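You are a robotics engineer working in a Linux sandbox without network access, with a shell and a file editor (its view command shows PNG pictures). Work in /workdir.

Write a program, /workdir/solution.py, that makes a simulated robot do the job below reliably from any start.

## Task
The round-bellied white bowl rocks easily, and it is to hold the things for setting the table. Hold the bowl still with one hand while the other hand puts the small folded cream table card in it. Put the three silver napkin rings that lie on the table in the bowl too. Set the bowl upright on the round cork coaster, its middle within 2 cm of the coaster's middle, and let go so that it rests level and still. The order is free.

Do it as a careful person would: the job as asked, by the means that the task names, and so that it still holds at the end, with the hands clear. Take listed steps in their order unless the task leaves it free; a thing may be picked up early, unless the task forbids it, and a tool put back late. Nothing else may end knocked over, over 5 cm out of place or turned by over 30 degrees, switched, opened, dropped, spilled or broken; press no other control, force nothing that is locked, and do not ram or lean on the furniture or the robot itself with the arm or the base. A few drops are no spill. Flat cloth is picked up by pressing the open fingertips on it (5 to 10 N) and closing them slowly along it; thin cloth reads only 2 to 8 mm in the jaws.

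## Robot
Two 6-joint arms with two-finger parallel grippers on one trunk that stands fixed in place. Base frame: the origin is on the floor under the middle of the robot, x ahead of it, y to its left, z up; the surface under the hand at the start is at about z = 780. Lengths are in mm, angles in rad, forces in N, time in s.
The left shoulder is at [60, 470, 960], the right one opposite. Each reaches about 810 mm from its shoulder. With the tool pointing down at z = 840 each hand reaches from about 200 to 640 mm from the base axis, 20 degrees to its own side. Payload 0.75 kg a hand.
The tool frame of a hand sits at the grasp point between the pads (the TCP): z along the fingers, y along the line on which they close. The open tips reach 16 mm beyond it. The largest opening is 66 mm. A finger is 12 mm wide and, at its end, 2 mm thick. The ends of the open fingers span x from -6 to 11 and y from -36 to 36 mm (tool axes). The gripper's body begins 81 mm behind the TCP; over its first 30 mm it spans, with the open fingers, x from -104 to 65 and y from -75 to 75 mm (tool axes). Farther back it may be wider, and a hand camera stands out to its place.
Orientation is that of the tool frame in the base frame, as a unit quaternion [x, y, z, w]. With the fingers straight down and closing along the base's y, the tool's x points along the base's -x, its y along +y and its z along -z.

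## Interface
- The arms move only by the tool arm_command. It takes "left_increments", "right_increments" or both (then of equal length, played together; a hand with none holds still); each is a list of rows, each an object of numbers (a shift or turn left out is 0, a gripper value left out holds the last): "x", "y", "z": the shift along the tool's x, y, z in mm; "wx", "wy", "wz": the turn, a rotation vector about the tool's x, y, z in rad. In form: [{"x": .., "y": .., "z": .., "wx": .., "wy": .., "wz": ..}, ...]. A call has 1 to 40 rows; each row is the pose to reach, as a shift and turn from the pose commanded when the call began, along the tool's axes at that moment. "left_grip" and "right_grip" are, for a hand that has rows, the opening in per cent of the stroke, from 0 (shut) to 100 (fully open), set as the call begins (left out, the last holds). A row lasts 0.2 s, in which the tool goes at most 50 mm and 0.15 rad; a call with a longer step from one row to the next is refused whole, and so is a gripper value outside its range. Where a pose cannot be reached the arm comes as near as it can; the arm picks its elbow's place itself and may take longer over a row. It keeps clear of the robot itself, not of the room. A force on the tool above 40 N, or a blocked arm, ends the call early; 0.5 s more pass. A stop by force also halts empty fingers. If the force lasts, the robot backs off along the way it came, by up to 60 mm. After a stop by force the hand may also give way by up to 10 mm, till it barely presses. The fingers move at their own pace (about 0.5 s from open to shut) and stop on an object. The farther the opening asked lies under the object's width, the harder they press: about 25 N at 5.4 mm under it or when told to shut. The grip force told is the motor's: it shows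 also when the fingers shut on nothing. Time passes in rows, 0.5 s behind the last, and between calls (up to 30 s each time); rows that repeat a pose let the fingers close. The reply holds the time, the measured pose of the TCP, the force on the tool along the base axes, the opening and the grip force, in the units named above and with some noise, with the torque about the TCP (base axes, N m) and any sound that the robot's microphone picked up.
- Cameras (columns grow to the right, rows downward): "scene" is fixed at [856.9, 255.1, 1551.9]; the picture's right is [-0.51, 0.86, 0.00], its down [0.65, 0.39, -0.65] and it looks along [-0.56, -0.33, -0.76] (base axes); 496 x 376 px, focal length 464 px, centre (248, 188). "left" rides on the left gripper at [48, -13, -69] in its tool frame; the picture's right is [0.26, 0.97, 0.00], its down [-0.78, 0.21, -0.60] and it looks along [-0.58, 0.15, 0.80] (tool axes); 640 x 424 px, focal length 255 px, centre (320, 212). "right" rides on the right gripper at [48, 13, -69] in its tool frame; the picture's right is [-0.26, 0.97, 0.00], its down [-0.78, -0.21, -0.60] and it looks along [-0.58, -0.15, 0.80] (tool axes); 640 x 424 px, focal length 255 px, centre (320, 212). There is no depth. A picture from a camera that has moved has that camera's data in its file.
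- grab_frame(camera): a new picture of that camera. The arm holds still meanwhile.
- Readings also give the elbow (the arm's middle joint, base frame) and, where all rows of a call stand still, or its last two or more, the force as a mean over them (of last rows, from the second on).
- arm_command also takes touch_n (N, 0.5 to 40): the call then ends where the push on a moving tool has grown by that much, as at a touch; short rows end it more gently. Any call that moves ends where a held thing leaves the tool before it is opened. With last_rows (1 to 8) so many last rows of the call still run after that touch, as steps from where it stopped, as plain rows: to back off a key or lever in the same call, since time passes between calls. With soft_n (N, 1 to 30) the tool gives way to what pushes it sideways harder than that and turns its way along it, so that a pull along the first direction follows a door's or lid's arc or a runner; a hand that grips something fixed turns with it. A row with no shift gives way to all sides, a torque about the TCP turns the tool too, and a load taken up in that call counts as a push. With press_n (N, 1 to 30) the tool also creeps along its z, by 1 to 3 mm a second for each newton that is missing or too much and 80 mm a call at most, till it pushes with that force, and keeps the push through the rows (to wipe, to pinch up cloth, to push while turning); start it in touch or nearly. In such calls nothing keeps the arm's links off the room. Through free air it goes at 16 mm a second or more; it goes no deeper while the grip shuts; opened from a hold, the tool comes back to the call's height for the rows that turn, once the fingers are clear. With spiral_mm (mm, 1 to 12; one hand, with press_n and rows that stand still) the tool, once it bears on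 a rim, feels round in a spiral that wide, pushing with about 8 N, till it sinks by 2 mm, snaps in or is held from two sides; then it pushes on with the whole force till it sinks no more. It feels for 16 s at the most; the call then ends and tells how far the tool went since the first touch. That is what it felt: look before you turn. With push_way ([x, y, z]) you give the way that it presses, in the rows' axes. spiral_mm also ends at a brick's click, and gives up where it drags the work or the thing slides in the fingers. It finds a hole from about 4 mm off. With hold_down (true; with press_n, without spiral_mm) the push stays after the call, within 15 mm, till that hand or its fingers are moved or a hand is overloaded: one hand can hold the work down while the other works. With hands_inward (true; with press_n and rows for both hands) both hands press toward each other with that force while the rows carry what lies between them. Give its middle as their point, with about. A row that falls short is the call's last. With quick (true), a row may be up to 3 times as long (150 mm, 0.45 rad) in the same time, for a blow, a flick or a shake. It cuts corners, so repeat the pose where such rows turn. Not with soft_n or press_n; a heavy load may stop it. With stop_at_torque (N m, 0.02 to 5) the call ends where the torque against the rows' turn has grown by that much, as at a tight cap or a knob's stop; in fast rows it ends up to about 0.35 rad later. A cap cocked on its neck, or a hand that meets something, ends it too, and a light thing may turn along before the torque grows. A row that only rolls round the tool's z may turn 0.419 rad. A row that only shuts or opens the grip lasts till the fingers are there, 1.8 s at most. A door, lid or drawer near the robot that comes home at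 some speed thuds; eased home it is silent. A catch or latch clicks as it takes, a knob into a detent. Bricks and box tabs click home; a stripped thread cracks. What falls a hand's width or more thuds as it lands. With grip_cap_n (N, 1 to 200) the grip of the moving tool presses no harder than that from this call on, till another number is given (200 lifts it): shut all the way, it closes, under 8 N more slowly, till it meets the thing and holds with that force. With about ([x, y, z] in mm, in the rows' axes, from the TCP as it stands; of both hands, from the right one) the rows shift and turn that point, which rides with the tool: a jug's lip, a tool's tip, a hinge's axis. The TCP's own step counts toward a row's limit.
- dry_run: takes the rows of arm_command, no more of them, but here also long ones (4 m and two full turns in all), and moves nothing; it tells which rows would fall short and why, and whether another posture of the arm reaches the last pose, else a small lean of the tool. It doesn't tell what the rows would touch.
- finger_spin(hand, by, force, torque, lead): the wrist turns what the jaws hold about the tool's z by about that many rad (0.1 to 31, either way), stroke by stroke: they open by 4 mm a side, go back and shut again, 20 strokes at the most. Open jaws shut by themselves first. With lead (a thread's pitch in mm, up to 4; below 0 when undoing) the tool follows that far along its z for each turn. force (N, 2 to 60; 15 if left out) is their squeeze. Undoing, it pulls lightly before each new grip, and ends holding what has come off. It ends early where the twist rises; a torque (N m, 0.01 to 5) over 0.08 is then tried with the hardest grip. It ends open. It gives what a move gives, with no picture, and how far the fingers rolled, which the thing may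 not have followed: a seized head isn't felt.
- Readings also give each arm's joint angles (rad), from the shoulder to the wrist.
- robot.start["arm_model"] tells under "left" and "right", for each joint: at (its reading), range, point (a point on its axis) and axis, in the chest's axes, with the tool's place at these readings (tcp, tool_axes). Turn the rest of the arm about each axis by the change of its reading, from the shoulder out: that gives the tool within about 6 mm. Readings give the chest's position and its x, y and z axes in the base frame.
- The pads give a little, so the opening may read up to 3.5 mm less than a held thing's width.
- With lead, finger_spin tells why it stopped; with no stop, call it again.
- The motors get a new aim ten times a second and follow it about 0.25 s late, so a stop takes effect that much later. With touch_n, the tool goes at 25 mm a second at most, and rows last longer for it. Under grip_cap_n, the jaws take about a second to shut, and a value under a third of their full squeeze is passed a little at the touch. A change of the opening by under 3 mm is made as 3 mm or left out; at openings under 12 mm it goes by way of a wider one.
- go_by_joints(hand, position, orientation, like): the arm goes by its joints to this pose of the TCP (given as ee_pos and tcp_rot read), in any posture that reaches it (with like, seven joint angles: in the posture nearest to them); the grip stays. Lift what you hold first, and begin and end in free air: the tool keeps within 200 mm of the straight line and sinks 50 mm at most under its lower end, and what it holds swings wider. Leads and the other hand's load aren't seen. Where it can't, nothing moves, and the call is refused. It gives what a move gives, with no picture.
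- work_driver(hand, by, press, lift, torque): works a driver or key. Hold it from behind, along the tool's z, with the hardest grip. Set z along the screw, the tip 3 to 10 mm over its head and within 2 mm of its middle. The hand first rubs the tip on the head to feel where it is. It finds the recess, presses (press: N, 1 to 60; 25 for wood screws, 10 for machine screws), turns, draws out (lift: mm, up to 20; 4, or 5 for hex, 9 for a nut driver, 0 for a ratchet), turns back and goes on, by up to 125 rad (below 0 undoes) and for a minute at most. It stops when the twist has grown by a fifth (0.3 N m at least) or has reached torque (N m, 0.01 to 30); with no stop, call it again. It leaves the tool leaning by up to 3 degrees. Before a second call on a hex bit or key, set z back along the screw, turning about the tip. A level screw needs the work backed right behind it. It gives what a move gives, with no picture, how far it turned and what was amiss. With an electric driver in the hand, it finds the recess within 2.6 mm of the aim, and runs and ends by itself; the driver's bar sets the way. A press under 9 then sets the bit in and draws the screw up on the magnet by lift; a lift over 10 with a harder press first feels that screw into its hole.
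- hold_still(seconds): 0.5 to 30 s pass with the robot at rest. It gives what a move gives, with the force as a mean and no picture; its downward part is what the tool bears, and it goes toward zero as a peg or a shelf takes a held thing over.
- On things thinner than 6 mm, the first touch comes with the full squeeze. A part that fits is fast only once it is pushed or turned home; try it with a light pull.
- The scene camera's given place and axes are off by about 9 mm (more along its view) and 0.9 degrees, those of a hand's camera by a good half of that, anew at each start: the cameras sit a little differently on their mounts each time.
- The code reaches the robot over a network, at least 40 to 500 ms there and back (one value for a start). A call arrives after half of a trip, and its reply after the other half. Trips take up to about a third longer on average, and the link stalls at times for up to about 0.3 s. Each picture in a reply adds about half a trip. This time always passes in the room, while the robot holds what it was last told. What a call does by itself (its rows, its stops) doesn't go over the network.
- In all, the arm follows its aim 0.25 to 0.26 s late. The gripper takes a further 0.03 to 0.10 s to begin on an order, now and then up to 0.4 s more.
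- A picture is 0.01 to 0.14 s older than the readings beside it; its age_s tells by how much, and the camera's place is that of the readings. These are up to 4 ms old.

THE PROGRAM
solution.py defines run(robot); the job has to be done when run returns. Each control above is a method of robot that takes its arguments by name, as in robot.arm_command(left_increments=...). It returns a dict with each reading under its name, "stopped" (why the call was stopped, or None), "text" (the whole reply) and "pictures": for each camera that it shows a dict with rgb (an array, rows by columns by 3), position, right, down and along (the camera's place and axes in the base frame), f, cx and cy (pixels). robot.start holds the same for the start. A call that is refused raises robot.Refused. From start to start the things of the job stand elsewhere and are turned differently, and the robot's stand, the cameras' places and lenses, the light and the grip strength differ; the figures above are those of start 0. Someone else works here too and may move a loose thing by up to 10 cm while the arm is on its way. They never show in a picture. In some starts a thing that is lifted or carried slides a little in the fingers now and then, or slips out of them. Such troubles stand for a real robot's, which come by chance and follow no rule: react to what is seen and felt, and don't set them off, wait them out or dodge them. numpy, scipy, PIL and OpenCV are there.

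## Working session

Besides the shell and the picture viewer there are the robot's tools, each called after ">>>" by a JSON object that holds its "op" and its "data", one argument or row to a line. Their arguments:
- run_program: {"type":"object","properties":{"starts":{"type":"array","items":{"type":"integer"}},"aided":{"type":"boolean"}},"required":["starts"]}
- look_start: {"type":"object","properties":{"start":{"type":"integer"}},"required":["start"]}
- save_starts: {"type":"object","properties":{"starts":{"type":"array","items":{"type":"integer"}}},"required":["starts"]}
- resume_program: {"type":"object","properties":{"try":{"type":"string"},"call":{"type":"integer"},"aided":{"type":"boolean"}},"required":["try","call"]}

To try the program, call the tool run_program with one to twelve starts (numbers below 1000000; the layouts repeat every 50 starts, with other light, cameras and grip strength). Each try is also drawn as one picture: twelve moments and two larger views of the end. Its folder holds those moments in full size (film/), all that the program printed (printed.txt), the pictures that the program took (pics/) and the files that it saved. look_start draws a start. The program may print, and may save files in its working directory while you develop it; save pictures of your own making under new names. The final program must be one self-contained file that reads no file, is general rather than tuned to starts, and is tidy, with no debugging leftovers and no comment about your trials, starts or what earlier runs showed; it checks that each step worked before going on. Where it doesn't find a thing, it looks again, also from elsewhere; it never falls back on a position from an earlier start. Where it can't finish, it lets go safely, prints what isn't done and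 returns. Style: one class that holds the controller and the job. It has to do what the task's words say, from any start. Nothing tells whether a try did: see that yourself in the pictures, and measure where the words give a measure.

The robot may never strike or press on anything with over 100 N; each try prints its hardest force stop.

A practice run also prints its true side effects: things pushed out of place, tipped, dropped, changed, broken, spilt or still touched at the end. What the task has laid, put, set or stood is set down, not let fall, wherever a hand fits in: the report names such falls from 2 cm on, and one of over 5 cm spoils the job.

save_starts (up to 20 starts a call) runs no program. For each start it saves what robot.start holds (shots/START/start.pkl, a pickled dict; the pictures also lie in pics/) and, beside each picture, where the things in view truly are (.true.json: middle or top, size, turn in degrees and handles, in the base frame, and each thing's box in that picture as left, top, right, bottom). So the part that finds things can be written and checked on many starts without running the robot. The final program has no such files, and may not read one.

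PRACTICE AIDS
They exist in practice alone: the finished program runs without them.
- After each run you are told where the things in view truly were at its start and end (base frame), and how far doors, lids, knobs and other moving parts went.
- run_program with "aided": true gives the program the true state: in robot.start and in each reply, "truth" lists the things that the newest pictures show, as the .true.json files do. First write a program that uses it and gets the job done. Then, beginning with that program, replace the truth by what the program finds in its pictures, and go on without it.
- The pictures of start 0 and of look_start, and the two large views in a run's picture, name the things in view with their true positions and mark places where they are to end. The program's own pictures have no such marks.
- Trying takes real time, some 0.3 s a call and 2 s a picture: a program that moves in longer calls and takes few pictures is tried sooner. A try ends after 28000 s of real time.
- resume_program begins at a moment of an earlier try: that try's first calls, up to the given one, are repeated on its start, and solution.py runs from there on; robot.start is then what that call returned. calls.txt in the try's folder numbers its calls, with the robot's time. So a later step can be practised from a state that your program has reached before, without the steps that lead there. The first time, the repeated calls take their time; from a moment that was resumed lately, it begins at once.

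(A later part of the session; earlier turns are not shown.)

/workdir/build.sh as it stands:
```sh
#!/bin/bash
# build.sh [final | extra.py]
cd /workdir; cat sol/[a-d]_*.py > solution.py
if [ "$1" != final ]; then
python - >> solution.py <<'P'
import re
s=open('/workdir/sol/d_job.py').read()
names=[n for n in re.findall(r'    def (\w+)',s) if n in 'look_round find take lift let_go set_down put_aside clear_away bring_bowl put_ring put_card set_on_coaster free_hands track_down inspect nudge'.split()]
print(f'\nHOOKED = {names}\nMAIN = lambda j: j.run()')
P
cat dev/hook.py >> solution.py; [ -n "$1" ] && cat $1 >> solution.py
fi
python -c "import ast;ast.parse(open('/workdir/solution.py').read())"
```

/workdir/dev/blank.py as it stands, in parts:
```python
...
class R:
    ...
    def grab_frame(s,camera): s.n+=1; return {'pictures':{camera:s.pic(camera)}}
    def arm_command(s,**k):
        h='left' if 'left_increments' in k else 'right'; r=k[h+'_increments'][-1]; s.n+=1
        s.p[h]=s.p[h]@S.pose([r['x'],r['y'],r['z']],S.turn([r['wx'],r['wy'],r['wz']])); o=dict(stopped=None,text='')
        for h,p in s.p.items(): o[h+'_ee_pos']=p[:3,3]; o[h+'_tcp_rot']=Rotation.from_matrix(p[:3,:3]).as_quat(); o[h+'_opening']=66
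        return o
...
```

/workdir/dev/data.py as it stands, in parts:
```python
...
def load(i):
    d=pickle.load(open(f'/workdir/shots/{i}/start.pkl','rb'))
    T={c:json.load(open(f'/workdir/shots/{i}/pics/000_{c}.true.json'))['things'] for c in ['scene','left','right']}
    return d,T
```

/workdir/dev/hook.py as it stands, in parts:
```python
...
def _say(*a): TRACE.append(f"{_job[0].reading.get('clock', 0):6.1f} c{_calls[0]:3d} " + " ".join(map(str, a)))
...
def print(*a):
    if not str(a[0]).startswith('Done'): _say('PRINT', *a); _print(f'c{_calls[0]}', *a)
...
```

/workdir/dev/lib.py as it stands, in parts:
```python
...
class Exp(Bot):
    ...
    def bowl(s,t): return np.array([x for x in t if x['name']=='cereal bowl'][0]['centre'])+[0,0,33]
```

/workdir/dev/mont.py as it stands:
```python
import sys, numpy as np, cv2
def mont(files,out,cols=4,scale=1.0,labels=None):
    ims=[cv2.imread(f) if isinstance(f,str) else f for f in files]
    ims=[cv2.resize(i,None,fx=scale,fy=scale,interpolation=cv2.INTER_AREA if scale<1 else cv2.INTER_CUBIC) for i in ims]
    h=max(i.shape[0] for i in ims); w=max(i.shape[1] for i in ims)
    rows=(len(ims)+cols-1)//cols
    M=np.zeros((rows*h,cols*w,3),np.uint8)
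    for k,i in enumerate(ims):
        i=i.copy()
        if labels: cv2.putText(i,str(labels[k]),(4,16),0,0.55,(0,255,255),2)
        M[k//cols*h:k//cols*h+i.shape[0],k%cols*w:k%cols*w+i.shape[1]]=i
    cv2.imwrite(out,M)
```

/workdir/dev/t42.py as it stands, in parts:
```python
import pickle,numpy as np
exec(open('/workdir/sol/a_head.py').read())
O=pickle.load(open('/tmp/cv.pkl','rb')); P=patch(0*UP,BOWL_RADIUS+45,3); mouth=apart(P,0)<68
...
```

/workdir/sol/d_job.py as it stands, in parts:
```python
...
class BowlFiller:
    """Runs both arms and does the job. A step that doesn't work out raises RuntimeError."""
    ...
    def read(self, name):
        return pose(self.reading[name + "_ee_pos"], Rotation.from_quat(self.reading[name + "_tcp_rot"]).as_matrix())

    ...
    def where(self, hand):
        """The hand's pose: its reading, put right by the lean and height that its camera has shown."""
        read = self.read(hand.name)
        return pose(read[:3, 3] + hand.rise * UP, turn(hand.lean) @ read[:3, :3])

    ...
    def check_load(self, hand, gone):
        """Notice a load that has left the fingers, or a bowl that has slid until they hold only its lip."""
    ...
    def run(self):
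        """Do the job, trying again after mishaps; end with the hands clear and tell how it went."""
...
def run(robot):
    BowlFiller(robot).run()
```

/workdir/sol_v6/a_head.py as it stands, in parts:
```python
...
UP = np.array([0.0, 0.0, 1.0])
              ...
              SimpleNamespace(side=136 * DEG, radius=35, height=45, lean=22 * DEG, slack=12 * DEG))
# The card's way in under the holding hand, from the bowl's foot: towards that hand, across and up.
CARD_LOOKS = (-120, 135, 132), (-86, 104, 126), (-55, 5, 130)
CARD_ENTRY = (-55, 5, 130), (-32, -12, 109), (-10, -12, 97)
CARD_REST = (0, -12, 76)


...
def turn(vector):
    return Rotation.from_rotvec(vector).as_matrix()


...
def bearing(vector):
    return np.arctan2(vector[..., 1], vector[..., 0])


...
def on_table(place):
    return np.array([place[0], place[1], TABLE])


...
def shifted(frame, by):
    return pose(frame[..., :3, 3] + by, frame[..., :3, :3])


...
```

View /workdir/runs/059_start180/film.png

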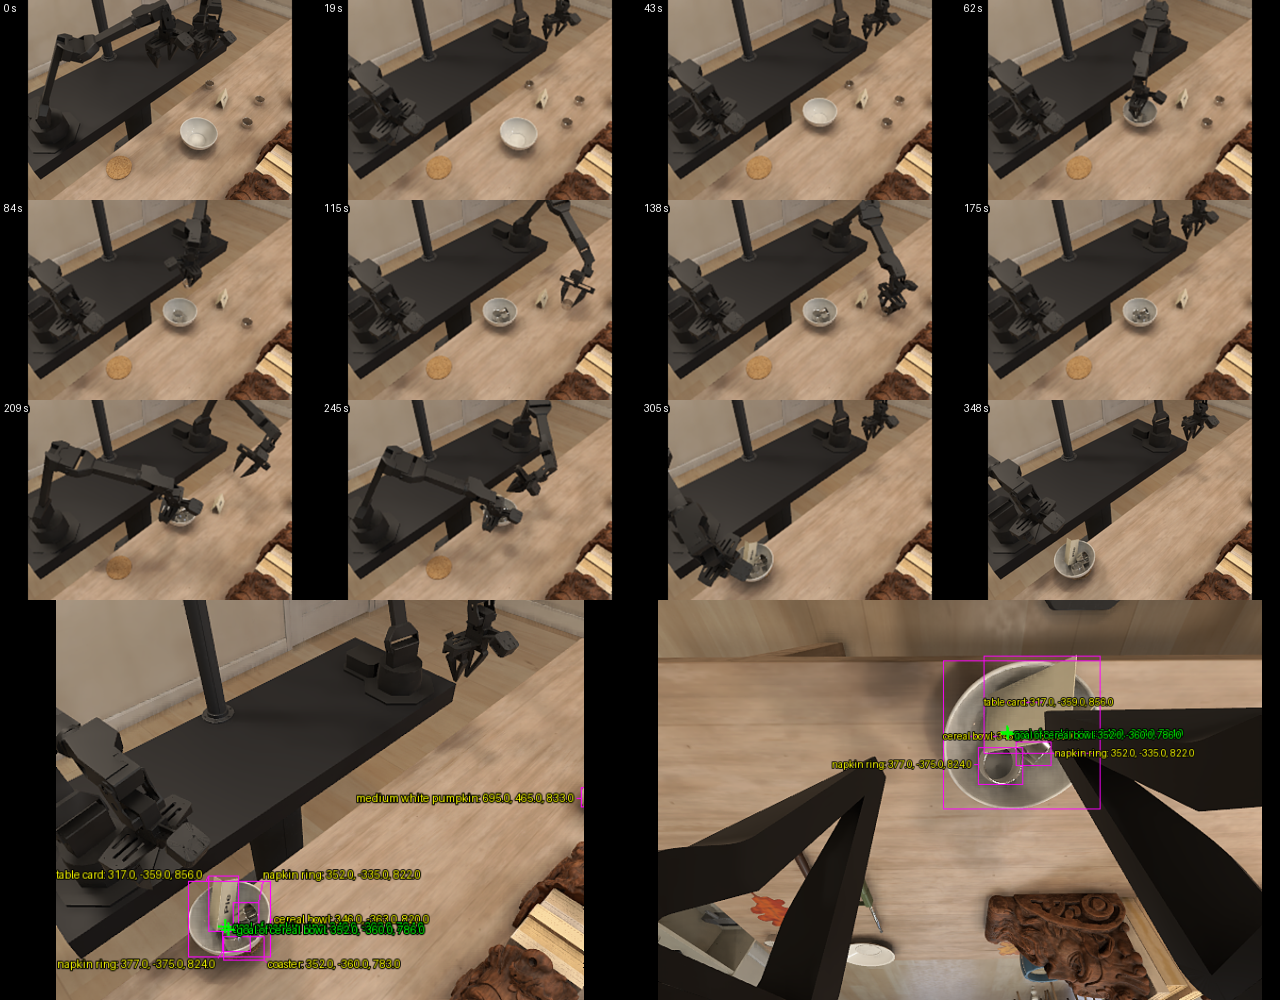

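```bash
cd /workdir && python - <<'P'
import sys,cv2,json,numpy as np
sys.path.insert(0,'dev')
from mont import mont
ims=[];lab=[]
for r,n in [(186,'152_left'),(186,'154_left'),(186,'164_right')]:
    p=f'runs/059_start{r}/pics/{n}'
    ims.append(cv2.imread(p+'.png')[:,:,::-1].copy()); lab.append(f'{r} {n}')
    print(n,json.load(open(p+'.json')).get('position'))
import glob
fs=sorted(glob.glob('runs/059_start180/pics/*.png'))
print([f.split('/')[-1][:-4] for f in fs][-26:])
mont(ims,'dev/m.png',3,.6,lab)
P
sed -n 124,134p runs/059_start186/calls.txt; ls runs/059_start186/film
```

```text
152_left [458.2, 235.6, 969.4]
154_left [442.4, 196.4, 966.2]
164_right [305.0, -86.7, 1064.7]
['146_left', '148_left', '162_right', '165_right', '168_right', '173_left', '175_left', '182_left', '184_left', '194_right', '196_right', '199_right', '201_right', '211_right', '213_right', '216_right', '219_right', '232_right', '234_right', '236_right', '238_right', '242_right', '244_right', '249_right', '251_right', '259_right']
124 202.8 s grab_frame
125 204.7 s arm_command
126 204.9 s grab_frame
127 209.1 s arm_command
128 211.1 s arm_command
129 213.4 s arm_command
130 215.3 s arm_command
131 217.7 s arm_command
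132 221.0 s arm_command
133 223.3 s arm_command
134 223.5 s grab_frame
00_0s.png
01_18s.png
02_40s.png
03_57s.png
04_74s.png
05_93s.png
06_118s.png
07_141s.png
08_166s.png
09_199s.png
10_236s.png
11_264s.png
```

View /workdir/dev/m.png

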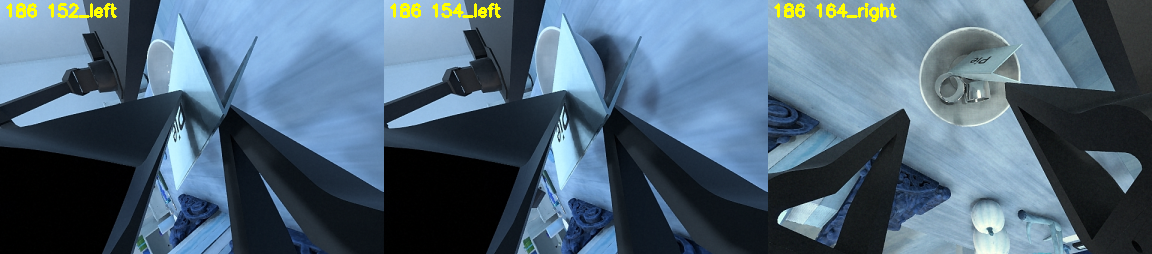

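```bash
cd /workdir && cat dev/hook.py; cat dev/x_drop.py
```

```text
# ==== dev hook
import pickle, time, traceback
np.set_printoptions(precision=0, suppress=True, linewidth=200)
LOG = []; TRACE = []; _job = []
def _say(*a): TRACE.append(f"{_job[0].reading.get('clock', 0):6.1f} c{_calls[0]:3d} " + " ".join(map(str, a)))
_calls = [0]
class _Robot:
    def __init__(s, r): s.r = r; s.start = r.start; s.Refused = r.Refused
    def __getattr__(s, n):
        f = getattr(s.r, n)
        def g(**k):
            out = f(**k); _calls[0] += 1
            if n == 'grab_frame':
                j = _job[0]; c = k['camera']; p = out['pictures'][c]
                LOG.append(dict(cam=c, call=_calls[0], pic={**p, 'rgb': cv2.imencode('.png', np.asarray(p['rgb']))[1]}, truth=out.get('truth'), fits=[], r={a: b for a, b in j.reading.items() if a not in ('pictures', 'truth')}, hands={h.name: pickle.loads(pickle.dumps(SimpleNamespace(**{**vars(h), 'view': None}))) for h in j.hands}))
            elif n == 'arm_command':
                h = 'left' if 'left_increments' in k else 'right'
                ex = [l for l in out['text'].split('\n') if not l.startswith(('left_', 'right_', 'clock', 'chest')) and 'allow' not in l and 'so far' not in l]
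                _say('      cmd', h[0], len(k[h + '_increments']), np.array(out[h + '_ee_pos']), 'o', out[h + '_opening'], 'F', np.array(out[h + '_contact_force']), *ex)
            return out
        return g
def _wrap(name):
    f = getattr(BowlFiller, name)
    def g(s, *a, **k):
        _say(name, *[getattr(x, 'name', None) or f"{x.kind}{x.place[:2]}" for x in a if isinstance(x, SimpleNamespace)])
        return f(s, *a, **k)
    setattr(BowlFiller, name, g)
for _n in HOOKED: _wrap(_n)
_seek = seek
def seek(view, thing, reach, *a, **k):
    t = time.process_time(); f = _seek(view, thing, reach, *a, **k)
    if f is None: _say('    seek', thing.kind, reach, 'none'); return f
    ol = outline_of(view, moved(thing, f.place, f.axes))[0][0]
    if thing.kind in ('bowl', 'coaster'): ol = ol @ f.turn.T
    if LOG: LOG[-1]['fits'].append((thing.kind, f.quality, project(view, f.place + ol)[0] if len(ol) else np.zeros((0, 2))))
    _say('    seek', f'#{len(LOG) - 1}', thing.kind + 'L' * thing.stance, reach, f'q{f.quality:.2f} s{f.seen:.2f}', f.place, 'd', f.place - thing.place, 'tilt', np.cross(f.axes[:, 2], UP)[:2] / DEG, f'{time.process_time() - t:.1f}s')
    return f
def _note(f):
    def g(view, x):
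        r = f(view, x); _say('    ', f.__name__, (r[0], bearing(r[1][:, 0]) // DEG) if isinstance(r, tuple) else r, *([x.place] if f.__name__ == 'coaster_under' else [])); return r
    return g
shows_ring, shows_card, coaster_under, card_offset = map(_note, (shows_ring, shows_card, coaster_under, card_offset))
_cal = BowlFiller.calibrate
def _c(s, h): r = _cal(s, h); _say('calibrate', r); return r
BowlFiller.calibrate = _c
_let_go = BowlFiller.let_go
def _lg(s, hand, *a):
    def st(tag):
        T = s.robot.grab_frame(camera='scene').get('truth')
        if not any(t['name'] == 'cereal bowl' for t in T or ()): return
        b = [t for t in T if t['name'] == 'cereal bowl'][0]; R = turn(-bearing(s.bowl.axes[:, 0]) * UP); c = np.array(b['centre']) * [1, 1, 0]
        _say('  TRUE', tag, 'bowl', np.array(b['centre']), 'tilt', b['tilt'], *[f"{t['name'][-4:]}{R @ (np.array(t['centre']) - c)}t{t['tilt']}" for t in T if t['name'] in ('napkin ring', 'table card') and apart(np.array(t['centre']), c) < 85])
    into = AIDED and (hand.load is s.bowl or apart(s.where(hand)[:3, 3], s.bowl.place) < 70)
    if into: st('before ' + hand.load.kind)
    _let_go(s, hand, *a)
    if into: st('after')
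BowlFiller.let_go = _lg
_print = print
def print(*a):
    if not str(a[0]).startswith('Done'): _say('PRINT', *a); _print(f'c{_calls[0]}', *a)
def run(robot):
    global AIDED; AIDED = bool(robot.start.get('truth'))
    j = BowlFiller(_Robot(robot)); _job.append(j)
    try: MAIN(j)
    except Exception: _print(traceback.format_exc()[-700:])
    finally:
        pickle.dump(LOG, open('log2.pkl', 'wb')); open('trace.txt', 'w').write('\n'.join(TRACE) + '\n')
_S=SimpleNamespace(left=2,rng=None)
def _cardtruth(j):
    T=j.robot.grab_frame(camera='scene')['truth']
    t=[t for t in T if t['name']=='table card']; b=[t for t in T if t['name']=='cereal bowl']
    return f"{np.array(t[0]['centre'])} r{apart(t[0]['centre'],b[0]['centre']) if b else -1:.0f} y{t[0]['yaw']:.0f} t{t[0]['tilt']}" if t else 'unseen'
_mv=BowlFiller.move
def _mv2(s,hand,goal,*a,**k):
    if _S.rng is None: _S.rng=np.random.default_rng(int(abs(s.robot.start['left_ee_pos'][2])*10))
    if _S.left and hand.load is s.card and goal.shape==(3,4,4) and not s.card.stance:
        _S.left-=1; f=_S.rng.uniform(.35,.72); here=s.where(hand)
        _mv(s,hand,shifted(goal[0],(f-1)*(goal[0]-here)[:3,3]*[1,1,0]),16)
        r=[dict(x=0.)]*3
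        s.robot.arm_command(left_increments=r,left_grip=50); s.reading=s.robot.arm_command(left_increments=r*3,left_grip=0)
        _print(f'drop f{f:.2f} ->',_cardtruth(s)); s.check_load(hand,True)
    _mv(s,hand,goal,*a,**k)
BowlFiller.move=_mv2
_sl=BowlFiller.slide_card_in
def _sl2(s,side):
    _sl(s,side); s.park(s.left); _print('  pushed',round(side/DEG),_cardtruth(s))
BowlFiller.slide_card_in=_sl2
```

```bash
cd /workdir && cat > dev/x_height.py <<'P'
CARD_LOOKS = (-120, 135, 132), (-86, 104, 122), (-55, 5, 130)
CARD_ENTRY = (-70, 55, 118), (-55, 5, 114), (-32, -12, 104), (-10, -12, 95)
def _ct(j):
    T=j.robot.grab_frame(camera='left')['truth']+j.robot.grab_frame(camera='scene')['truth']
    t=[t for t in T if t['name']=='table card']; b=[t for t in T if t['name']=='cereal bowl']
    h=j.left; mid=(j.where(h)@np.linalg.inv(h.grasp)@[0,0,27.5,1])[:3]; R=turn(-bearing(j.bowl.axes[:,0])*UP)
    c=on_table(b[0]['centre']) if b else j.bowl.place
    return f"{R@(np.array(t[0]['centre'])-c) if t else None}t{t[0]['tilt'] if t else ''} est{(mid-j.bowl.place)[2]:.0f} tr{(j.read('left')-h.aim)[2,3]:.0f}"
_mv=BowlFiller.move
def _mv2(s,hand,goal,*a,**k):
    if hand.load is s.card and goal.shape==(4,4,4) and not s.card.stance:
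        _say('HEIGHT look',_ct(s))
        for g,e in zip(goal,CARD_ENTRY):
            _mv(s,hand,g,*a,**k); _say('HEIGHT',e[2],_ct(s))
        raise SystemExit
    _mv(s,hand,goal,*a,**k)
BowlFiller.move=_mv2
def MAIN(s):
    try: s.run()
    except SystemExit: pass
P
./build.sh dev/x_height.py
```

```text
(no output)
```

>>> {"op": "run_program", "data": {
  "starts": [164,166,169,170,173,176,184,187],
  "aided": true
}}

```text
start 164: the program ran to its end; ended at 179 s after 136 calls; force stops 0; side effects: bowl is still touched; tent card is still touched; picture: runs/060_start164/film.png
truly, at the start (base frame, mm): cereal bowl middle [309.0, -100.0, 814.0], turned -104.0 degrees; table card middle [288.0, 71.0, 808.0], turned 119.0 degrees; bowl top [309.0, -100.0, 788.0], turned -104.0 degrees; napkin ring middle [477.0, 167.0, 794.0], turned 165.0 degrees; napkin ring middle [268.0, 268.0, 794.0], turned -165.0 degrees; napkin ring middle [490.0, 298.0, 794.0], turned -160.0 degrees; coaster top [444.0, -341.0, 786.0], turned 108.0 degrees; coaster middle [444.0, -341.0, 783.0], turned 108.0 degrees; thin coverless book middle [743.0, -139.0, 865.0], turned 0.0 degrees; glue-stained coverless book middle [741.0, -110.0, 860.0], turned 0.0 degrees; tall coverless book middle [743.0, -78.0, 864.0], turned 0.0 degrees
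truly, at the end (base frame, mm): cereal bowl middle [360.0, -18.0, 814.0], turned -138.0 degrees; table card middle [352.0, -14.0, 877.0], turned 108.0 degrees; bowl top [360.0, -18.0, 788.0], turned -138.0 degrees; napkin ring middle [391.0, -34.0, 820.0], turned -178.0 degrees; napkin ring middle [377.0, 14.0, 823.0], turned -116.0 degrees; napkin ring middle [348.0, -19.0, 802.0], turned -118.0 degrees; coaster top [444.0, -341.0, 786.0], turned 108.0 degrees; coaster middle [444.0, -341.0, 783.0], turned 108.0 degrees; glue-stained coverless book middle [741.0, -110.0, 860.0], turned 0.0 degrees; tall coverless book middle [743.0, -78.0, 864.0], turned 0.0 degrees; short pale coverless book middle [743.0, -49.0, 854.0], turned 0.0 degrees; thin coverless book middle [743.0, -139.0, 865.0], turned 0.0 degrees; short tan coverless book middle [742.0, -16.0, 853.0], turned 0.0 degrees; brown carved bookend middle [746.0, -273.0, 878.0], turned 0.0 degrees; dark carved bookend middle [739.0, 124.0, 878.0], turned -180.0 degrees
truly, parts that move: lighter gas slider slides from 0 (shut) to 12 (open) mm: 0 at the start, 0 to 0 on the way, 0 at the end

start 166: the program ran to its end; ended at 192 s after 120 calls; force stops 0; side effects: bowl is still touched; tent card is still touched; picture: runs/060_start166/film.png
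truly, at the start (base frame, mm): cereal bowl middle [389.0, -67.0, 814.0], turned 73.0 degrees; table card middle [462.0, 94.0, 808.0], turned 92.0 degrees; bowl top [389.0, -67.0, 788.0], turned 73.0 degrees; napkin ring middle [588.0, 137.0, 794.0], turned -14.0 degrees; napkin ring middle [375.0, 312.0, 794.0], turned 157.0 degrees; napkin ring middle [387.0, 161.0, 794.0], turned -77.0 degrees; coaster top [456.0, -401.0, 786.0], turned 66.0 degrees; coaster middle [456.0, -401.0, 783.0], turned 66.0 degrees
truly, at the end (base frame, mm): cereal bowl middle [342.0, -25.0, 814.0], turned 59.0 degrees; table card middle [325.0, -22.0, 878.0], turned 110.0 degrees; bowl top [342.0, -25.0, 788.0], turned 59.0 degrees; napkin ring middle [359.0, 7.0, 825.0], turned -100.0 degrees; napkin ring middle [372.0, -42.0, 820.0], turned 169.0 degrees; napkin ring middle [330.0, -25.0, 802.0], turned -16.0 degrees; coaster top [456.0, -401.0, 786.0], turned 66.0 degrees; coaster middle [456.0, -401.0, 783.0], turned 66.0 degrees; glue-stained coverless book middle [791.0, -110.0, 860.0], turned 0.0 degrees; tall coverless book middle [793.0, -78.0, 864.0], turned 0.0 degrees; short pale coverless book middle [793.0, -49.0, 854.0], turned 0.0 degrees; thin coverless book middle [793.0, -139.0, 865.0], turned 0.0 degrees; short tan coverless book middle [792.0, -16.0, 853.0], turned 0.0 degrees
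truly, parts that move: lighter trigger slides from 0 (shut) to 9 (open) mm: -0 at the start, -0 to -0 on the way, -0 at the end

start 169: the program ran to its end; ended at 204 s after 144 calls; force stops 0; side effects: bowl is still touched; tent card is still touched; picture: runs/060_start169/film.png
truly, at the start (base frame, mm): cereal bowl middle [440.0, -88.0, 814.0], turned -87.0 degrees; table card middle [270.0, 224.0, 808.0], turned 19.0 degrees; bowl top [440.0, -88.0, 788.0], turned -87.0 degrees; napkin ring middle [565.0, 68.0, 794.0], turned 150.0 degrees; napkin ring middle [304.0, 307.0, 794.0], turned 20.0 degrees; napkin ring middle [439.0, 202.0, 794.0], turned -52.0 degrees; coaster top [438.0, -301.0, 786.0], turned 91.0 degrees; coaster middle [438.0, -301.0, 783.0], turned 91.0 degrees
truly, at the end (base frame, mm): cereal bowl middle [354.0, -15.0, 814.0], turned -104.0 degrees; table card middle [344.0, -11.0, 880.0], turned -72.0 degrees; bowl top [354.0, -15.0, 788.0], turned -104.0 degrees; napkin ring middle [369.0, 17.0, 823.0], turned 97.0 degrees; napkin ring middle [386.0, -29.0, 820.0], turned 62.0 degrees; napkin ring middle [342.0, -19.0, 802.0], turned 1.0 degrees; coaster top [438.0, -301.0, 786.0], turned 91.0 degrees; coaster middle [438.0, -301.0, 783.0], turned 91.0 degrees; glue-stained coverless book middle [741.0, -60.0, 860.0], turned 0.0 degrees; thin coverless book middle [743.0, -89.0, 865.0], turned 0.0 degrees; tall coverless book middle [743.0, -28.0, 864.0], turned 0.0 degrees; short pale coverless book middle [743.0, 1.0, 854.0], turned 0.0 degrees; short tan coverless book middle [742.0, 34.0, 853.0], turned 0.0 degrees; brown carved bookend middle [746.0, -223.0, 878.0], turned 0.0 degrees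; dark carved bookend middle [739.0, 174.0, 878.0], turned -180.0 degrees
truly, parts that move: lighter gas slider slides from 0 (shut) to 12 (open) mm: 0 at the start, 0 to 0 on the way, 0 at the end; lighter trigger slides from 0 (shut) to 9 (open) mm: -0 at the start, -0 to -0 on the way, -0 at the end
c98 Mishap: the card is not where it was.

start 170: the program ran to its end; ended at 190 s after 129 calls; force stops 0; side effects: bowl is still touched; tent card is still touched; picture: runs/060_start170/film.png
truly, at the start (base frame, mm): cereal bowl middle [357.0, -97.0, 814.0], turned 62.0 degrees; table card middle [293.0, 89.0, 808.0], turned 108.0 degrees; bowl top [357.0, -97.0, 788.0], turned 62.0 degrees; napkin ring middle [430.0, 87.0, 794.0], turned -95.0 degrees; napkin ring middle [313.0, 308.0, 794.0], turned -101.0 degrees; napkin ring middle [422.0, 228.0, 794.0], turned 100.0 degrees; coaster top [443.0, -344.0, 786.0], turned 155.0 degrees; coaster middle [443.0, -344.0, 783.0], turned 155.0 degrees
truly, at the end (base frame, mm): cereal bowl middle [369.0, -39.0, 814.0], turned 53.0 degrees; table card middle [359.0, -34.0, 878.0], turned 112.0 degrees; bowl top [369.0, -39.0, 788.0], turned 53.0 degrees; napkin ring middle [385.0, -8.0, 824.0], turned -148.0 degrees; napkin ring middle [357.0, -41.0, 802.0], turned -58.0 degrees; napkin ring middle [400.0, -54.0, 820.0], turned 89.0 degrees; coaster top [443.0, -344.0, 786.0], turned 155.0 degrees; coaster middle [443.0, -344.0, 783.0], turned 155.0 degrees; glue-stained coverless book middle [741.0, -110.0, 860.0], turned 0.0 degrees; tall coverless book middle [743.0, -78.0, 864.0], turned 0.0 degrees; short pale coverless book middle [743.0, -49.0, 854.0], turned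 0.0 degrees; short tan coverless book middle [742.0, -16.0, 853.0], turned 0.0 degrees
truly, parts that move: lighter gas slider slides from 0 (shut) to 12 (open) mm: 0 at the start, 0 to 0 on the way, 0 at the end
c18 Mishap: the bowl is not where it was.

start 173: the program ran to its end; ended at 209 s after 125 calls; force stops 0; side effects: bowl is still touched; tent card is still touched; picture: runs/060_start173/film.png
truly, at the start (base frame, mm): cereal bowl middle [324.0, -204.0, 814.0], turned -104.0 degrees; table card middle [391.0, 147.0, 808.0], turned -113.0 degrees; bowl top [324.0, -204.0, 788.0], turned -104.0 degrees; napkin ring middle [509.0, -3.0, 794.0], turned -58.0 degrees; napkin ring middle [295.0, 198.0, 794.0], turned 21.0 degrees; napkin ring middle [486.0, 173.0, 794.0], turned 127.0 degrees; coaster top [503.0, -344.0, 786.0], turned 101.0 degrees; coaster middle [503.0, -344.0, 783.0], turned 101.0 degrees
truly, at the end (base frame, mm): cereal bowl middle [350.0, -20.0, 814.0], turned -123.0 degrees; table card middle [339.0, -16.0, 878.0], turned -72.0 degrees; bowl top [350.0, -20.0, 788.0], turned -123.0 degrees; napkin ring middle [367.0, 12.0, 824.0], turned -83.0 degrees; napkin ring middle [338.0, -21.0, 802.0], turned 88.0 degrees; napkin ring middle [381.0, -37.0, 820.0], turned 132.0 degrees; coaster top [503.0, -344.0, 786.0], turned 101.0 degrees; coaster middle [503.0, -344.0, 783.0], turned 101.0 degrees; glue-stained coverless book middle [741.0, -110.0, 860.0], turned 0.0 degrees; tall coverless book middle [743.0, -78.0, 864.0], turned 0.0 degrees; short pale coverless book middle [743.0, -49.0, 854.0], turned 0.0 degrees; thin coverless book middle [743.0, -139.0, 865.0], turned 0.0 degrees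; short tan coverless book middle [742.0, -16.0, 853.0], turned 0.0 degrees; brown carved bookend middle [746.0, -273.0, 878.0], turned 0.0 degrees; dark carved bookend middle [739.0, 124.0, 878.0], turned -180.0 degrees
truly, parts that move: lighter gas slider slides from 0 (shut) to 12 (open) mm: 0 at the start, 0 to 0 on the way, 0 at the end; lighter trigger slides from 0 (shut) to 9 (open) mm: -0 at the start, -0 to -0 on the way, -0 at the end

start 176: the program ran to its end; ended at 184 s after 137 calls; force stops 0; side effects: bowl is still touched; tent card is still touched; picture: runs/060_start176/film.png
truly, at the start (base frame, mm): cereal bowl middle [406.0, -122.0, 814.0], turned 174.0 degrees; table card middle [346.0, 94.0, 808.0], turned 140.0 degrees; bowl top [406.0, -122.0, 788.0], turned 174.0 degrees; napkin ring middle [577.0, 24.0, 794.0], turned -48.0 degrees; napkin ring middle [530.0, 182.0, 794.0], turned -88.0 degrees; napkin ring middle [478.0, 315.0, 794.0], turned 46.0 degrees; coaster top [390.0, -345.0, 786.0], turned -100.0 degrees; coaster middle [390.0, -345.0, 783.0], turned -100.0 degrees
truly, at the end (base frame, mm): cereal bowl middle [344.0, -51.0, 814.0], turned 157.0 degrees; table card middle [332.0, -49.0, 879.0], turned 107.0 degrees; bowl top [344.0, -51.0, 788.0], turned 157.0 degrees; napkin ring middle [375.0, -67.0, 823.0], turned 64.0 degrees; napkin ring middle [333.0, -55.0, 802.0], turned -24.0 degrees; napkin ring middle [360.0, -21.0, 821.0], turned -53.0 degrees; coaster top [390.0, -345.0, 786.0], turned -100.0 degrees; coaster middle [390.0, -345.0, 783.0], turned -100.0 degrees; glue-stained coverless book middle [791.0, -110.0, 860.0], turned 0.0 degrees; thin coverless book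 middle [793.0, -139.0, 865.0], turned 0.0 degrees; tall coverless book middle [793.0, -78.0, 864.0], turned 0.0 degrees; short pale coverless book middle [793.0, -49.0, 854.0], turned 0.0 degrees; short tan coverless book middle [792.0, -16.0, 853.0], turned 0.0 degrees
c39 Mishap: the ring is not where it was.

start 184: the program ran to its end; ended at 217 s after 146 calls; force stops 0; side effects: bowl is still touched; tent card is still touched; picture: runs/060_start184/film.png
truly, at the start (base frame, mm): cereal bowl middle [407.0, -143.0, 814.0], turned 67.0 degrees; table card middle [321.0, 45.0, 808.0], turned 83.0 degrees; bowl top [407.0, -143.0, 788.0], turned 67.0 degrees; napkin ring middle [535.0, 52.0, 794.0], turned 110.0 degrees; napkin ring middle [387.0, 195.0, 794.0], turned -34.0 degrees; napkin ring middle [613.0, 262.0, 794.0], turned -155.0 degrees; coaster top [465.0, -385.0, 786.0], turned -10.0 degrees; coaster middle [465.0, -385.0, 783.0], turned -10.0 degrees
truly, at the end (base frame, mm): cereal bowl middle [354.0, -16.0, 814.0], turned 59.0 degrees; table card middle [340.0, -7.0, 882.0], turned 113.0 degrees; bowl top [354.0, -16.0, 788.0], turned 59.0 degrees; napkin ring middle [384.0, -31.0, 820.0], turned 151.0 degrees; napkin ring middle [342.0, -15.0, 802.0], turned 34.0 degrees; napkin ring middle [359.0, 9.0, 816.0], turned 127.0 degrees; coaster top [465.0, -385.0, 786.0], turned -10.0 degrees; coaster middle [465.0, -385.0, 783.0], turned -10.0 degrees; tall coverless book middle [793.0, -28.0, 864.0], turned 0.0 degrees; short pale coverless book middle [793.0, 1.0, 854.0], turned 0.0 degrees; short tan coverless book middle [792.0, 34.0, 853.0], turned 0.0 degrees
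c19 Mishap: the card is not where it was.

start 187: the program ran to its end; ended at 243 s after 156 calls; force stops 0; side effects: bowl is still touched; tent card is still touched; picture: runs/060_start187/film.png
truly, at the start (base frame, mm): cereal bowl middle [465.0, -95.0, 814.0], turned 132.0 degrees; table card middle [256.0, 14.0, 808.0], turned -95.0 degrees; bowl top [465.0, -95.0, 788.0], turned 132.0 degrees; napkin ring middle [550.0, 133.0, 794.0], turned 177.0 degrees; napkin ring middle [364.0, 54.0, 794.0], turned 30.0 degrees; napkin ring middle [452.0, 168.0, 794.0], turned -69.0 degrees; coaster top [524.0, -342.0, 786.0], turned -25.0 degrees; coaster middle [524.0, -342.0, 783.0], turned -25.0 degrees
truly, at the end (base frame, mm): cereal bowl middle [365.0, -25.0, 814.0], turned 136.0 degrees; table card middle [365.0, -24.0, 886.0], turned -76.0 degrees; bowl top [365.0, -25.0, 788.0], turned 136.0 degrees; napkin ring middle [386.0, 4.0, 822.0], turned 120.0 degrees; napkin ring middle [393.0, -47.0, 823.0], turned 92.0 degrees; napkin ring middle [353.0, -26.0, 802.0], turned -5.0 degrees; coaster top [524.0, -342.0, 786.0], turned -25.0 degrees; coaster middle [524.0, -342.0, 783.0], turned -25.0 degrees; glue-stained coverless book middle [741.0, -110.0, 860.0], turned 0.0 degrees; tall coverless book middle [743.0, -78.0, 864.0], turned 0.0 degrees; short pale coverless book middle [743.0, -49.0, 854.0], turned 0.0 degrees; thin coverless book middle [743.0, -139.0, 865.0], turned 0.0 degrees; short tan coverless book middle [742.0, -16.0, 853.0], turned 0.0 degrees; dark carved bookend middle [739.0, 124.0, 878.0], turned -180.0 degrees; brown carved bookend middle [746.0, -273.0, 878.0], turned 0.0 degrees
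truly, parts that move: lighter gas slider slides from 0 (shut) to 12 (open) mm: 0 at the start, 0 to 0 on the way, 0 at the end; lighter trigger slides from 0 (shut) to 9 (open) mm: -0 at the start, -0 to -0 on the way, -0 at the end
```

```bash
cd /workdir && for d in runs/060_*; do echo "${d##*start}: $(grep HEIGHT $d/trace.txt | sed 's/.*HEIGHT//; s/\.//g; s/  */ /g; s/\[ /[/' | tr '\n' '|')"; done
```

```text
164:  look [-79 111 124]t50 est123 tr2| 118 [-67 60 103]t51 est102 tr-15| 114 [-52 11 100]t51 est99 tr-15| 104 [-30 -6 108]t50 est107 tr3| 95 [-6 -6 97]t49 est97 tr2|
166:  look [-82 99 118]t50 est120 tr-1| 118 [-67 49 102]t51 est102 tr-15| 114 [-52 0 100]t48 est101 tr-13| 104 [-32 -16 107]t45 est107 tr3| 95 [-8 -15 98]t45 est98 tr3|
169:  look [-84 107 127]t51 est124 tr3| 118 [-68 58 107]t53 est104 tr-13| 114 [-52 8 103]t52 est100 tr-14| 104 [-31 -9 109]t51 est106 tr2| 95 [-7 -8 100]t51 est98 tr3|
170:  look [-83 105 125]t52 est125 tr2| 118 [-70 56 101]t53 est102 tr-16| 114 [-54 8 99]t51 est99 tr-15| 104 [-32 -9 106]t50 est107 tr3| 95 [-8 -8 98]t49 est97 tr3|
173:  look [-83 106 125]t50 est125 tr3| 118 [-68 56 106]t51 est105 tr-13| 114 [-54 7 101]t51 est101 tr-13| 104 [-30 -10 108]t50 est107 tr3| 95 [-7 -9 98]t50 est97 tr2|
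176:  look [-80 105 126]t50 est123 tr1| 118 [-67 55 103]t51 est101 tr-17| 114 [-52 5 100]t51 est98 tr-16| 104 [-29 -12 109]t50 est107 tr3| 95 [-5 -11 99]t49 est96 tr1|
184:  look [-92 104 112]t52 est108 tr-13| 118 [-73 58 110]t51 est106 tr-12| 114 [-59 7 106]t51 est102 tr-11| 104 [-37 -10 111]t50 est107 tr3| 95 [-13 -10 102]t50 est98 tr3|
187:  look [-79 115 128]t48 est119 tr2| 118 [-61 65 109]t49 est100 tr-18| 114 [-47 14 106]t49 est97 tr-17| 104 [-24 -3 115]t48 est106 tr2| 95 [-1 0 106]t47 est97 tr2|
```

```bash
cd /workdir && python - <<'P'
p='sol/a_head.py'
s=open(p).read()
old=s[s.index("# The card's way in under"):s.index("CARD_REST =")]
new='''# The card's way in under the holding hand, from the bowl's foot: towards that hand, across and up.
# The arm sags as it swings across and rises as it reaches out; the step down between keeps the card low.
CARD_LOOKS = (-120, 135, 132), (-86, 104, 126), (-55, 5, 128)
CARD_ENTRY = (-55, 5, 128), (-53, 3, 113), (-32, -12, 105), (-10, -12, 95)
'''
s=s.replace(old,new); open(p,'w').write(s)
P
cat > dev/x_height2.py <<'P'
exec(open('/dev/null').read()) if False else None
def _ct(j):
    T=j.robot.grab_frame(camera='left')['truth']+j.robot.grab_frame(camera='scene')['truth']
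    t=[t for t in T if t['name']=='table card']; b=[t for t in T if t['name']=='cereal bowl']
    R=turn(-bearing(j.bowl.axes[:,0])*UP); c=on_table(b[0]['centre']) if b else j.bowl.place
    return f"{R@(np.array(t[0]['centre'])-c) if t else None}t{t[0]['tilt'] if t else ''} tr{(j.read('left')-j.left.aim)[2,3]:.0f}"
_mv=BowlFiller.move; _once=[1]
def _mv2(s,hand,goal,*a,**k):
    if hand.load is s.card and goal.shape==(4,4,4) and not s.card.stance and _once:
        _once.pop(); f=[.2,.5,.9][int(abs(s.robot.start['left_ee_pos'][2])*10)%3]
        for g in (goal[0],goal[1],shifted(goal[1],f*(goal[2]-goal[1])[:3,3])):
            _mv(s,hand,g,*a,**k); _say('HEIGHT',_ct(s))
        r=[dict(x=0.)]*3
        s.robot.arm_command(left_increments=r,left_grip=50); s.reading=s.robot.arm_command(left_increments=r*3,left_grip=0)
        _say('HEIGHT drop',f,_ct(s)); s.check_load(hand,True)
    _mv(s,hand,goal,*a,**k)
BowlFiller.move=_mv2
P
sed -i 1d dev/x_height2.py; ./build.sh dev/x_height2.py
```

```text
(no output)
```

>>> {"op": "run_program", "data": {
  "starts": [166,169,170,173,176,187],
  "aided": true
}}

```text
start 166: the program ran to its end; ended at 256 s after 155 calls; force stops 0; side effects: table card was let fall 2 cm into its place; picture: runs/061_start166/film.png
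truly, at the start (base frame, mm): cereal bowl middle [389.0, -67.0, 814.0], turned 73.0 degrees; table card middle [462.0, 94.0, 808.0], turned 92.0 degrees; bowl top [389.0, -67.0, 788.0], turned 73.0 degrees; napkin ring middle [588.0, 137.0, 794.0], turned -14.0 degrees; napkin ring middle [375.0, 312.0, 794.0], turned 157.0 degrees; napkin ring middle [387.0, 161.0, 794.0], turned -77.0 degrees; coaster top [456.0, -401.0, 786.0], turned 66.0 degrees; coaster middle [456.0, -401.0, 783.0], turned 66.0 degrees
truly, at the end (base frame, mm): cereal bowl middle [456.0, -396.0, 820.0], turned 53.0 degrees; table card middle [428.0, -392.0, 856.0], turned 125.0 degrees; bowl top [456.0, -396.0, 794.0], turned 53.0 degrees; napkin ring middle [468.0, -371.0, 822.0], turned -65.0 degrees; napkin ring middle [483.0, -418.0, 825.0], turned 165.0 degrees; napkin ring middle [445.0, -393.0, 808.0], turned -17.0 degrees; coaster top [456.0, -400.0, 786.0], turned 66.0 degrees; coaster middle [456.0, -400.0, 783.0], turned 66.0 degrees; medium white pumpkin middle [695.0, 415.0, 833.0], turned -172.0 degrees
c121 Mishap: the card slipped out of the left hand.

start 169: the program ran to its end; ended at 217 s after 154 calls; force stops 0; side effects: none; picture: runs/061_start169/film.png
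truly, at the start (base frame, mm): cereal bowl middle [440.0, -88.0, 814.0], turned -87.0 degrees; table card middle [270.0, 224.0, 808.0], turned 19.0 degrees; bowl top [440.0, -88.0, 788.0], turned -87.0 degrees; napkin ring middle [565.0, 68.0, 794.0], turned 150.0 degrees; napkin ring middle [304.0, 307.0, 794.0], turned 20.0 degrees; napkin ring middle [439.0, 202.0, 794.0], turned -52.0 degrees; coaster top [438.0, -301.0, 786.0], turned 91.0 degrees; coaster middle [438.0, -301.0, 783.0], turned 91.0 degrees
truly, at the end (base frame, mm): cereal bowl middle [435.0, -300.0, 820.0], turned -116.0 degrees; table card middle [403.0, -301.0, 859.0], turned 145.0 degrees; bowl top [435.0, -300.0, 794.0], turned -116.0 degrees; napkin ring middle [456.0, -271.0, 831.0], turned 70.0 degrees; napkin ring middle [463.0, -320.0, 827.0], turned 59.0 degrees; napkin ring middle [422.0, -299.0, 808.0], turned -18.0 degrees; coaster top [438.0, -301.0, 786.0], turned 91.0 degrees; coaster middle [438.0, -301.0, 783.0], turned 91.0 degrees; medium white pumpkin middle [645.0, 465.0, 833.0], turned -172.0 degrees; green candle lighter middle [675.0, -627.0, 790.0], turned 0.0 degrees
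truly, parts that move: lighter gas slider slides from 0 (shut) to 12 (open) mm: 0 at the start, 0 to 0 on the way, 0 at the end; lighter trigger slides from 0 (shut) to 9 (open) mm: -0 at the start, -0 to -0 on the way, -0 at the end
c120 Mishap: the card slipped out of the left hand.

start 170: the program ran to its end; ended at 232 s after 152 calls; force stops 0; side effects: table card was let fall 3 cm into its place; picture: runs/061_start170/film.png
truly, at the start (base frame, mm): cereal bowl middle [357.0, -97.0, 814.0], turned 62.0 degrees; table card middle [293.0, 89.0, 808.0], turned 108.0 degrees; bowl top [357.0, -97.0, 788.0], turned 62.0 degrees; napkin ring middle [430.0, 87.0, 794.0], turned -95.0 degrees; napkin ring middle [313.0, 308.0, 794.0], turned -101.0 degrees; napkin ring middle [422.0, 228.0, 794.0], turned 100.0 degrees; coaster top [443.0, -344.0, 786.0], turned 155.0 degrees; coaster middle [443.0, -344.0, 783.0], turned 155.0 degrees
truly, at the end (base frame, mm): cereal bowl middle [443.0, -345.0, 820.0], turned 32.0 degrees; table card middle [414.0, -342.0, 856.0], turned 125.0 degrees; bowl top [443.0, -345.0, 794.0], turned 32.0 degrees; napkin ring middle [465.0, -316.0, 830.0], turned -153.0 degrees; napkin ring middle [431.0, -343.0, 808.0], turned -61.0 degrees; napkin ring middle [472.0, -365.0, 826.0], turned 98.0 degrees; coaster top [443.0, -344.0, 786.0], turned 155.0 degrees; coaster middle [443.0, -344.0, 783.0], turned 155.0 degrees
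truly, parts that move: lighter gas slider slides from 0 (shut) to 12 (open) mm: 0 at the start, 0 to 0 on the way, 0 at the end
c118 Mishap: the card slipped out of the left hand.

start 173: the program ran to its end; ended at 281 s after 162 calls; force stops 0; side effects: table card was let fall 2 cm into its place; picture: runs/061_start173/film.png
truly, at the start (base frame, mm): cereal bowl middle [324.0, -204.0, 814.0], turned -104.0 degrees; table card middle [391.0, 147.0, 808.0], turned -113.0 degrees; bowl top [324.0, -204.0, 788.0], turned -104.0 degrees; napkin ring middle [509.0, -3.0, 794.0], turned -58.0 degrees; napkin ring middle [295.0, 198.0, 794.0], turned 21.0 degrees; napkin ring middle [486.0, 173.0, 794.0], turned 127.0 degrees; coaster top [503.0, -344.0, 786.0], turned 101.0 degrees; coaster middle [503.0, -344.0, 783.0], turned 101.0 degrees
truly, at the end (base frame, mm): cereal bowl middle [500.0, -340.0, 820.0], turned -134.0 degrees; table card middle [500.0, -315.0, 856.0], turned -91.0 degrees; bowl top [500.0, -340.0, 794.0], turned -134.0 degrees; napkin ring middle [526.0, -313.0, 830.0], turned -97.0 degrees; napkin ring middle [489.0, -337.0, 808.0], turned 62.0 degrees; napkin ring middle [525.0, -364.0, 826.0], turned 120.0 degrees; coaster top [503.0, -344.0, 786.0], turned 101.0 degrees; coaster middle [503.0, -344.0, 783.0], turned 101.0 degrees
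truly, parts that move: lighter gas slider slides from 0 (shut) to 12 (open) mm: 0 at the start, 0 to 0 on the way, 0 at the end; lighter trigger slides from 0 (shut) to 9 (open) mm: -0 at the start, -0 to -0 on the way, -0 at the end
c124 Mishap: the card slipped out of the left hand.

start 176: the program ran to its end; ended at 249 s after 181 calls; force stops 0; side effects: none; picture: runs/061_start176/film.png
truly, at the start (base frame, mm): cereal bowl middle [406.0, -122.0, 814.0], turned 174.0 degrees; table card middle [346.0, 94.0, 808.0], turned 140.0 degrees; bowl top [406.0, -122.0, 788.0], turned 174.0 degrees; napkin ring middle [577.0, 24.0, 794.0], turned -48.0 degrees; napkin ring middle [530.0, 182.0, 794.0], turned -88.0 degrees; napkin ring middle [478.0, 315.0, 794.0], turned 46.0 degrees; coaster top [390.0, -345.0, 786.0], turned -100.0 degrees; coaster middle [390.0, -345.0, 783.0], turned -100.0 degrees
truly, at the end (base frame, mm): cereal bowl middle [391.0, -350.0, 820.0], turned 119.0 degrees; table card middle [363.0, -363.0, 857.0], turned 161.0 degrees; bowl top [391.0, -350.0, 794.0], turned 119.0 degrees; napkin ring middle [411.0, -321.0, 829.0], turned -121.0 degrees; napkin ring middle [421.0, -373.0, 824.0], turned -59.0 degrees; napkin ring middle [379.0, -351.0, 808.0], turned 80.0 degrees; coaster top [390.0, -345.0, 786.0], turned -100.0 degrees; coaster middle [390.0, -345.0, 783.0], turned -100.0 degrees
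c22 Mishap: the bowl is not where it was.
c148 Mishap: the card slipped out of the left hand.

start 187: the program ran to its end; ended at 308 s after 191 calls; force stops 0; side effects: table card was let fall 5 cm into its place; picture: runs/061_start187/film.png
truly, at the start (base frame, mm): cereal bowl middle [465.0, -95.0, 814.0], turned 132.0 degrees; table card middle [256.0, 14.0, 808.0], turned -95.0 degrees; bowl top [465.0, -95.0, 788.0], turned 132.0 degrees; napkin ring middle [550.0, 133.0, 794.0], turned 177.0 degrees; napkin ring middle [364.0, 54.0, 794.0], turned 30.0 degrees; napkin ring middle [452.0, 168.0, 794.0], turned -69.0 degrees; coaster top [524.0, -342.0, 786.0], turned -25.0 degrees; coaster middle [524.0, -342.0, 783.0], turned -25.0 degrees
truly, at the end (base frame, mm): cereal bowl middle [525.0, -347.0, 820.0], turned 95.0 degrees; table card middle [506.0, -327.0, 856.0], turned -101.0 degrees; bowl top [525.0, -347.0, 794.0], turned 95.0 degrees; napkin ring middle [558.0, -336.0, 829.0], turned 76.0 degrees; napkin ring middle [536.0, -380.0, 827.0], turned 56.0 degrees; napkin ring middle [515.0, -340.0, 808.0], turned -48.0 degrees; coaster top [524.0, -342.0, 786.0], turned -25.0 degrees; coaster middle [524.0, -342.0, 783.0], turned -25.0 degrees; medium white pumpkin middle [645.0, 415.0, 833.0], turned -172.0 degrees; shed antler middle [591.0, 712.0, 861.0], turned 84.0 degrees
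truly, parts that move: lighter gas slider slides from 0 (shut) to 12 (open) mm: 0 at the start, 0 to 0 on the way, 0 at the end; lighter trigger slides from 0 (shut) to 9 (open) mm: -0 at the start, -0 to -0 on the way, -0 at the end
c31 Mishap: the card is not where it was.
c158 Mishap: the card slipped out of the left hand.
```

```bash
cd /workdir && for d in runs/061_*; do echo "${d##*start}: $(grep HEIGHT $d/trace.txt | sed 's/.*HEIGHT//; s/\. / /g; s/  */ /g; s/\[ /[/' | tr '\n' '|')"; done
```

```text
166:  [-52 0 112.]t50 tr-15| [-50 -1 111.]t49 tr-1| [-33 -17 108.]t49 tr3| drop 0.9 [-9 -29 70.]t45 tr3|
169:  [-52 10 113.]t53 tr-14| [-48 8 110.]t52 tr-2| [-40 0 111.]t52 tr3| drop 0.5 [-3 -32 74.]t42 tr3|
170:  [-54 5 112.]t51 tr-16| [-50 5 111.]t51 tr-2| [-33 -9 109.]t50 tr4| drop 0.9 [-10 -27 70.]t43 tr4|
173:  [-53 8 119.]t51 tr-11| [-50 6 118.]t50 tr3| [-41 -2 114.]t50 tr3| drop 0.5 [-21 -8 76.]t67 tr4|
176:  [-50 5 108.]t52 tr-17| [-47 4 105.]t51 tr-5| [-44 -1 105.]t51 tr-4| drop 0.2 [6 -30 71.]t45 tr-1|
187:  [-48 18 123.]t49 tr-15| [-47 15 116.]t48 tr-7| [-29 3 119.]t48 tr3| drop 0.9 [-13 -24 70.]t43 tr3|
```

```bash
cd /workdir && ./build.sh final; rm -rf sol_v7; cp -r sol sol_v7; awk 'length>120' solution.py; md5sum solution.py; diff sol_v6/a_head.py sol/a_head.py
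```

```text
c2126da3340b74bb6f2ec45a05013fe4  solution.py
62,63c62,64
< CARD_LOOKS = (-120, 135, 132), (-86, 104, 126), (-55, 5, 130)
< CARD_ENTRY = (-55, 5, 130), (-32, -12, 109), (-10, -12, 97)
---
> # The arm sags as it swings across and rises as it reaches out; the step down between keeps the card low.
> CARD_LOOKS = (-120, 135, 132), (-86, 104, 126), (-55, 5, 128)
> CARD_ENTRY = (-55, 5, 128), (-53, 3, 113), (-32, -12, 105), (-10, -12, 95)
```

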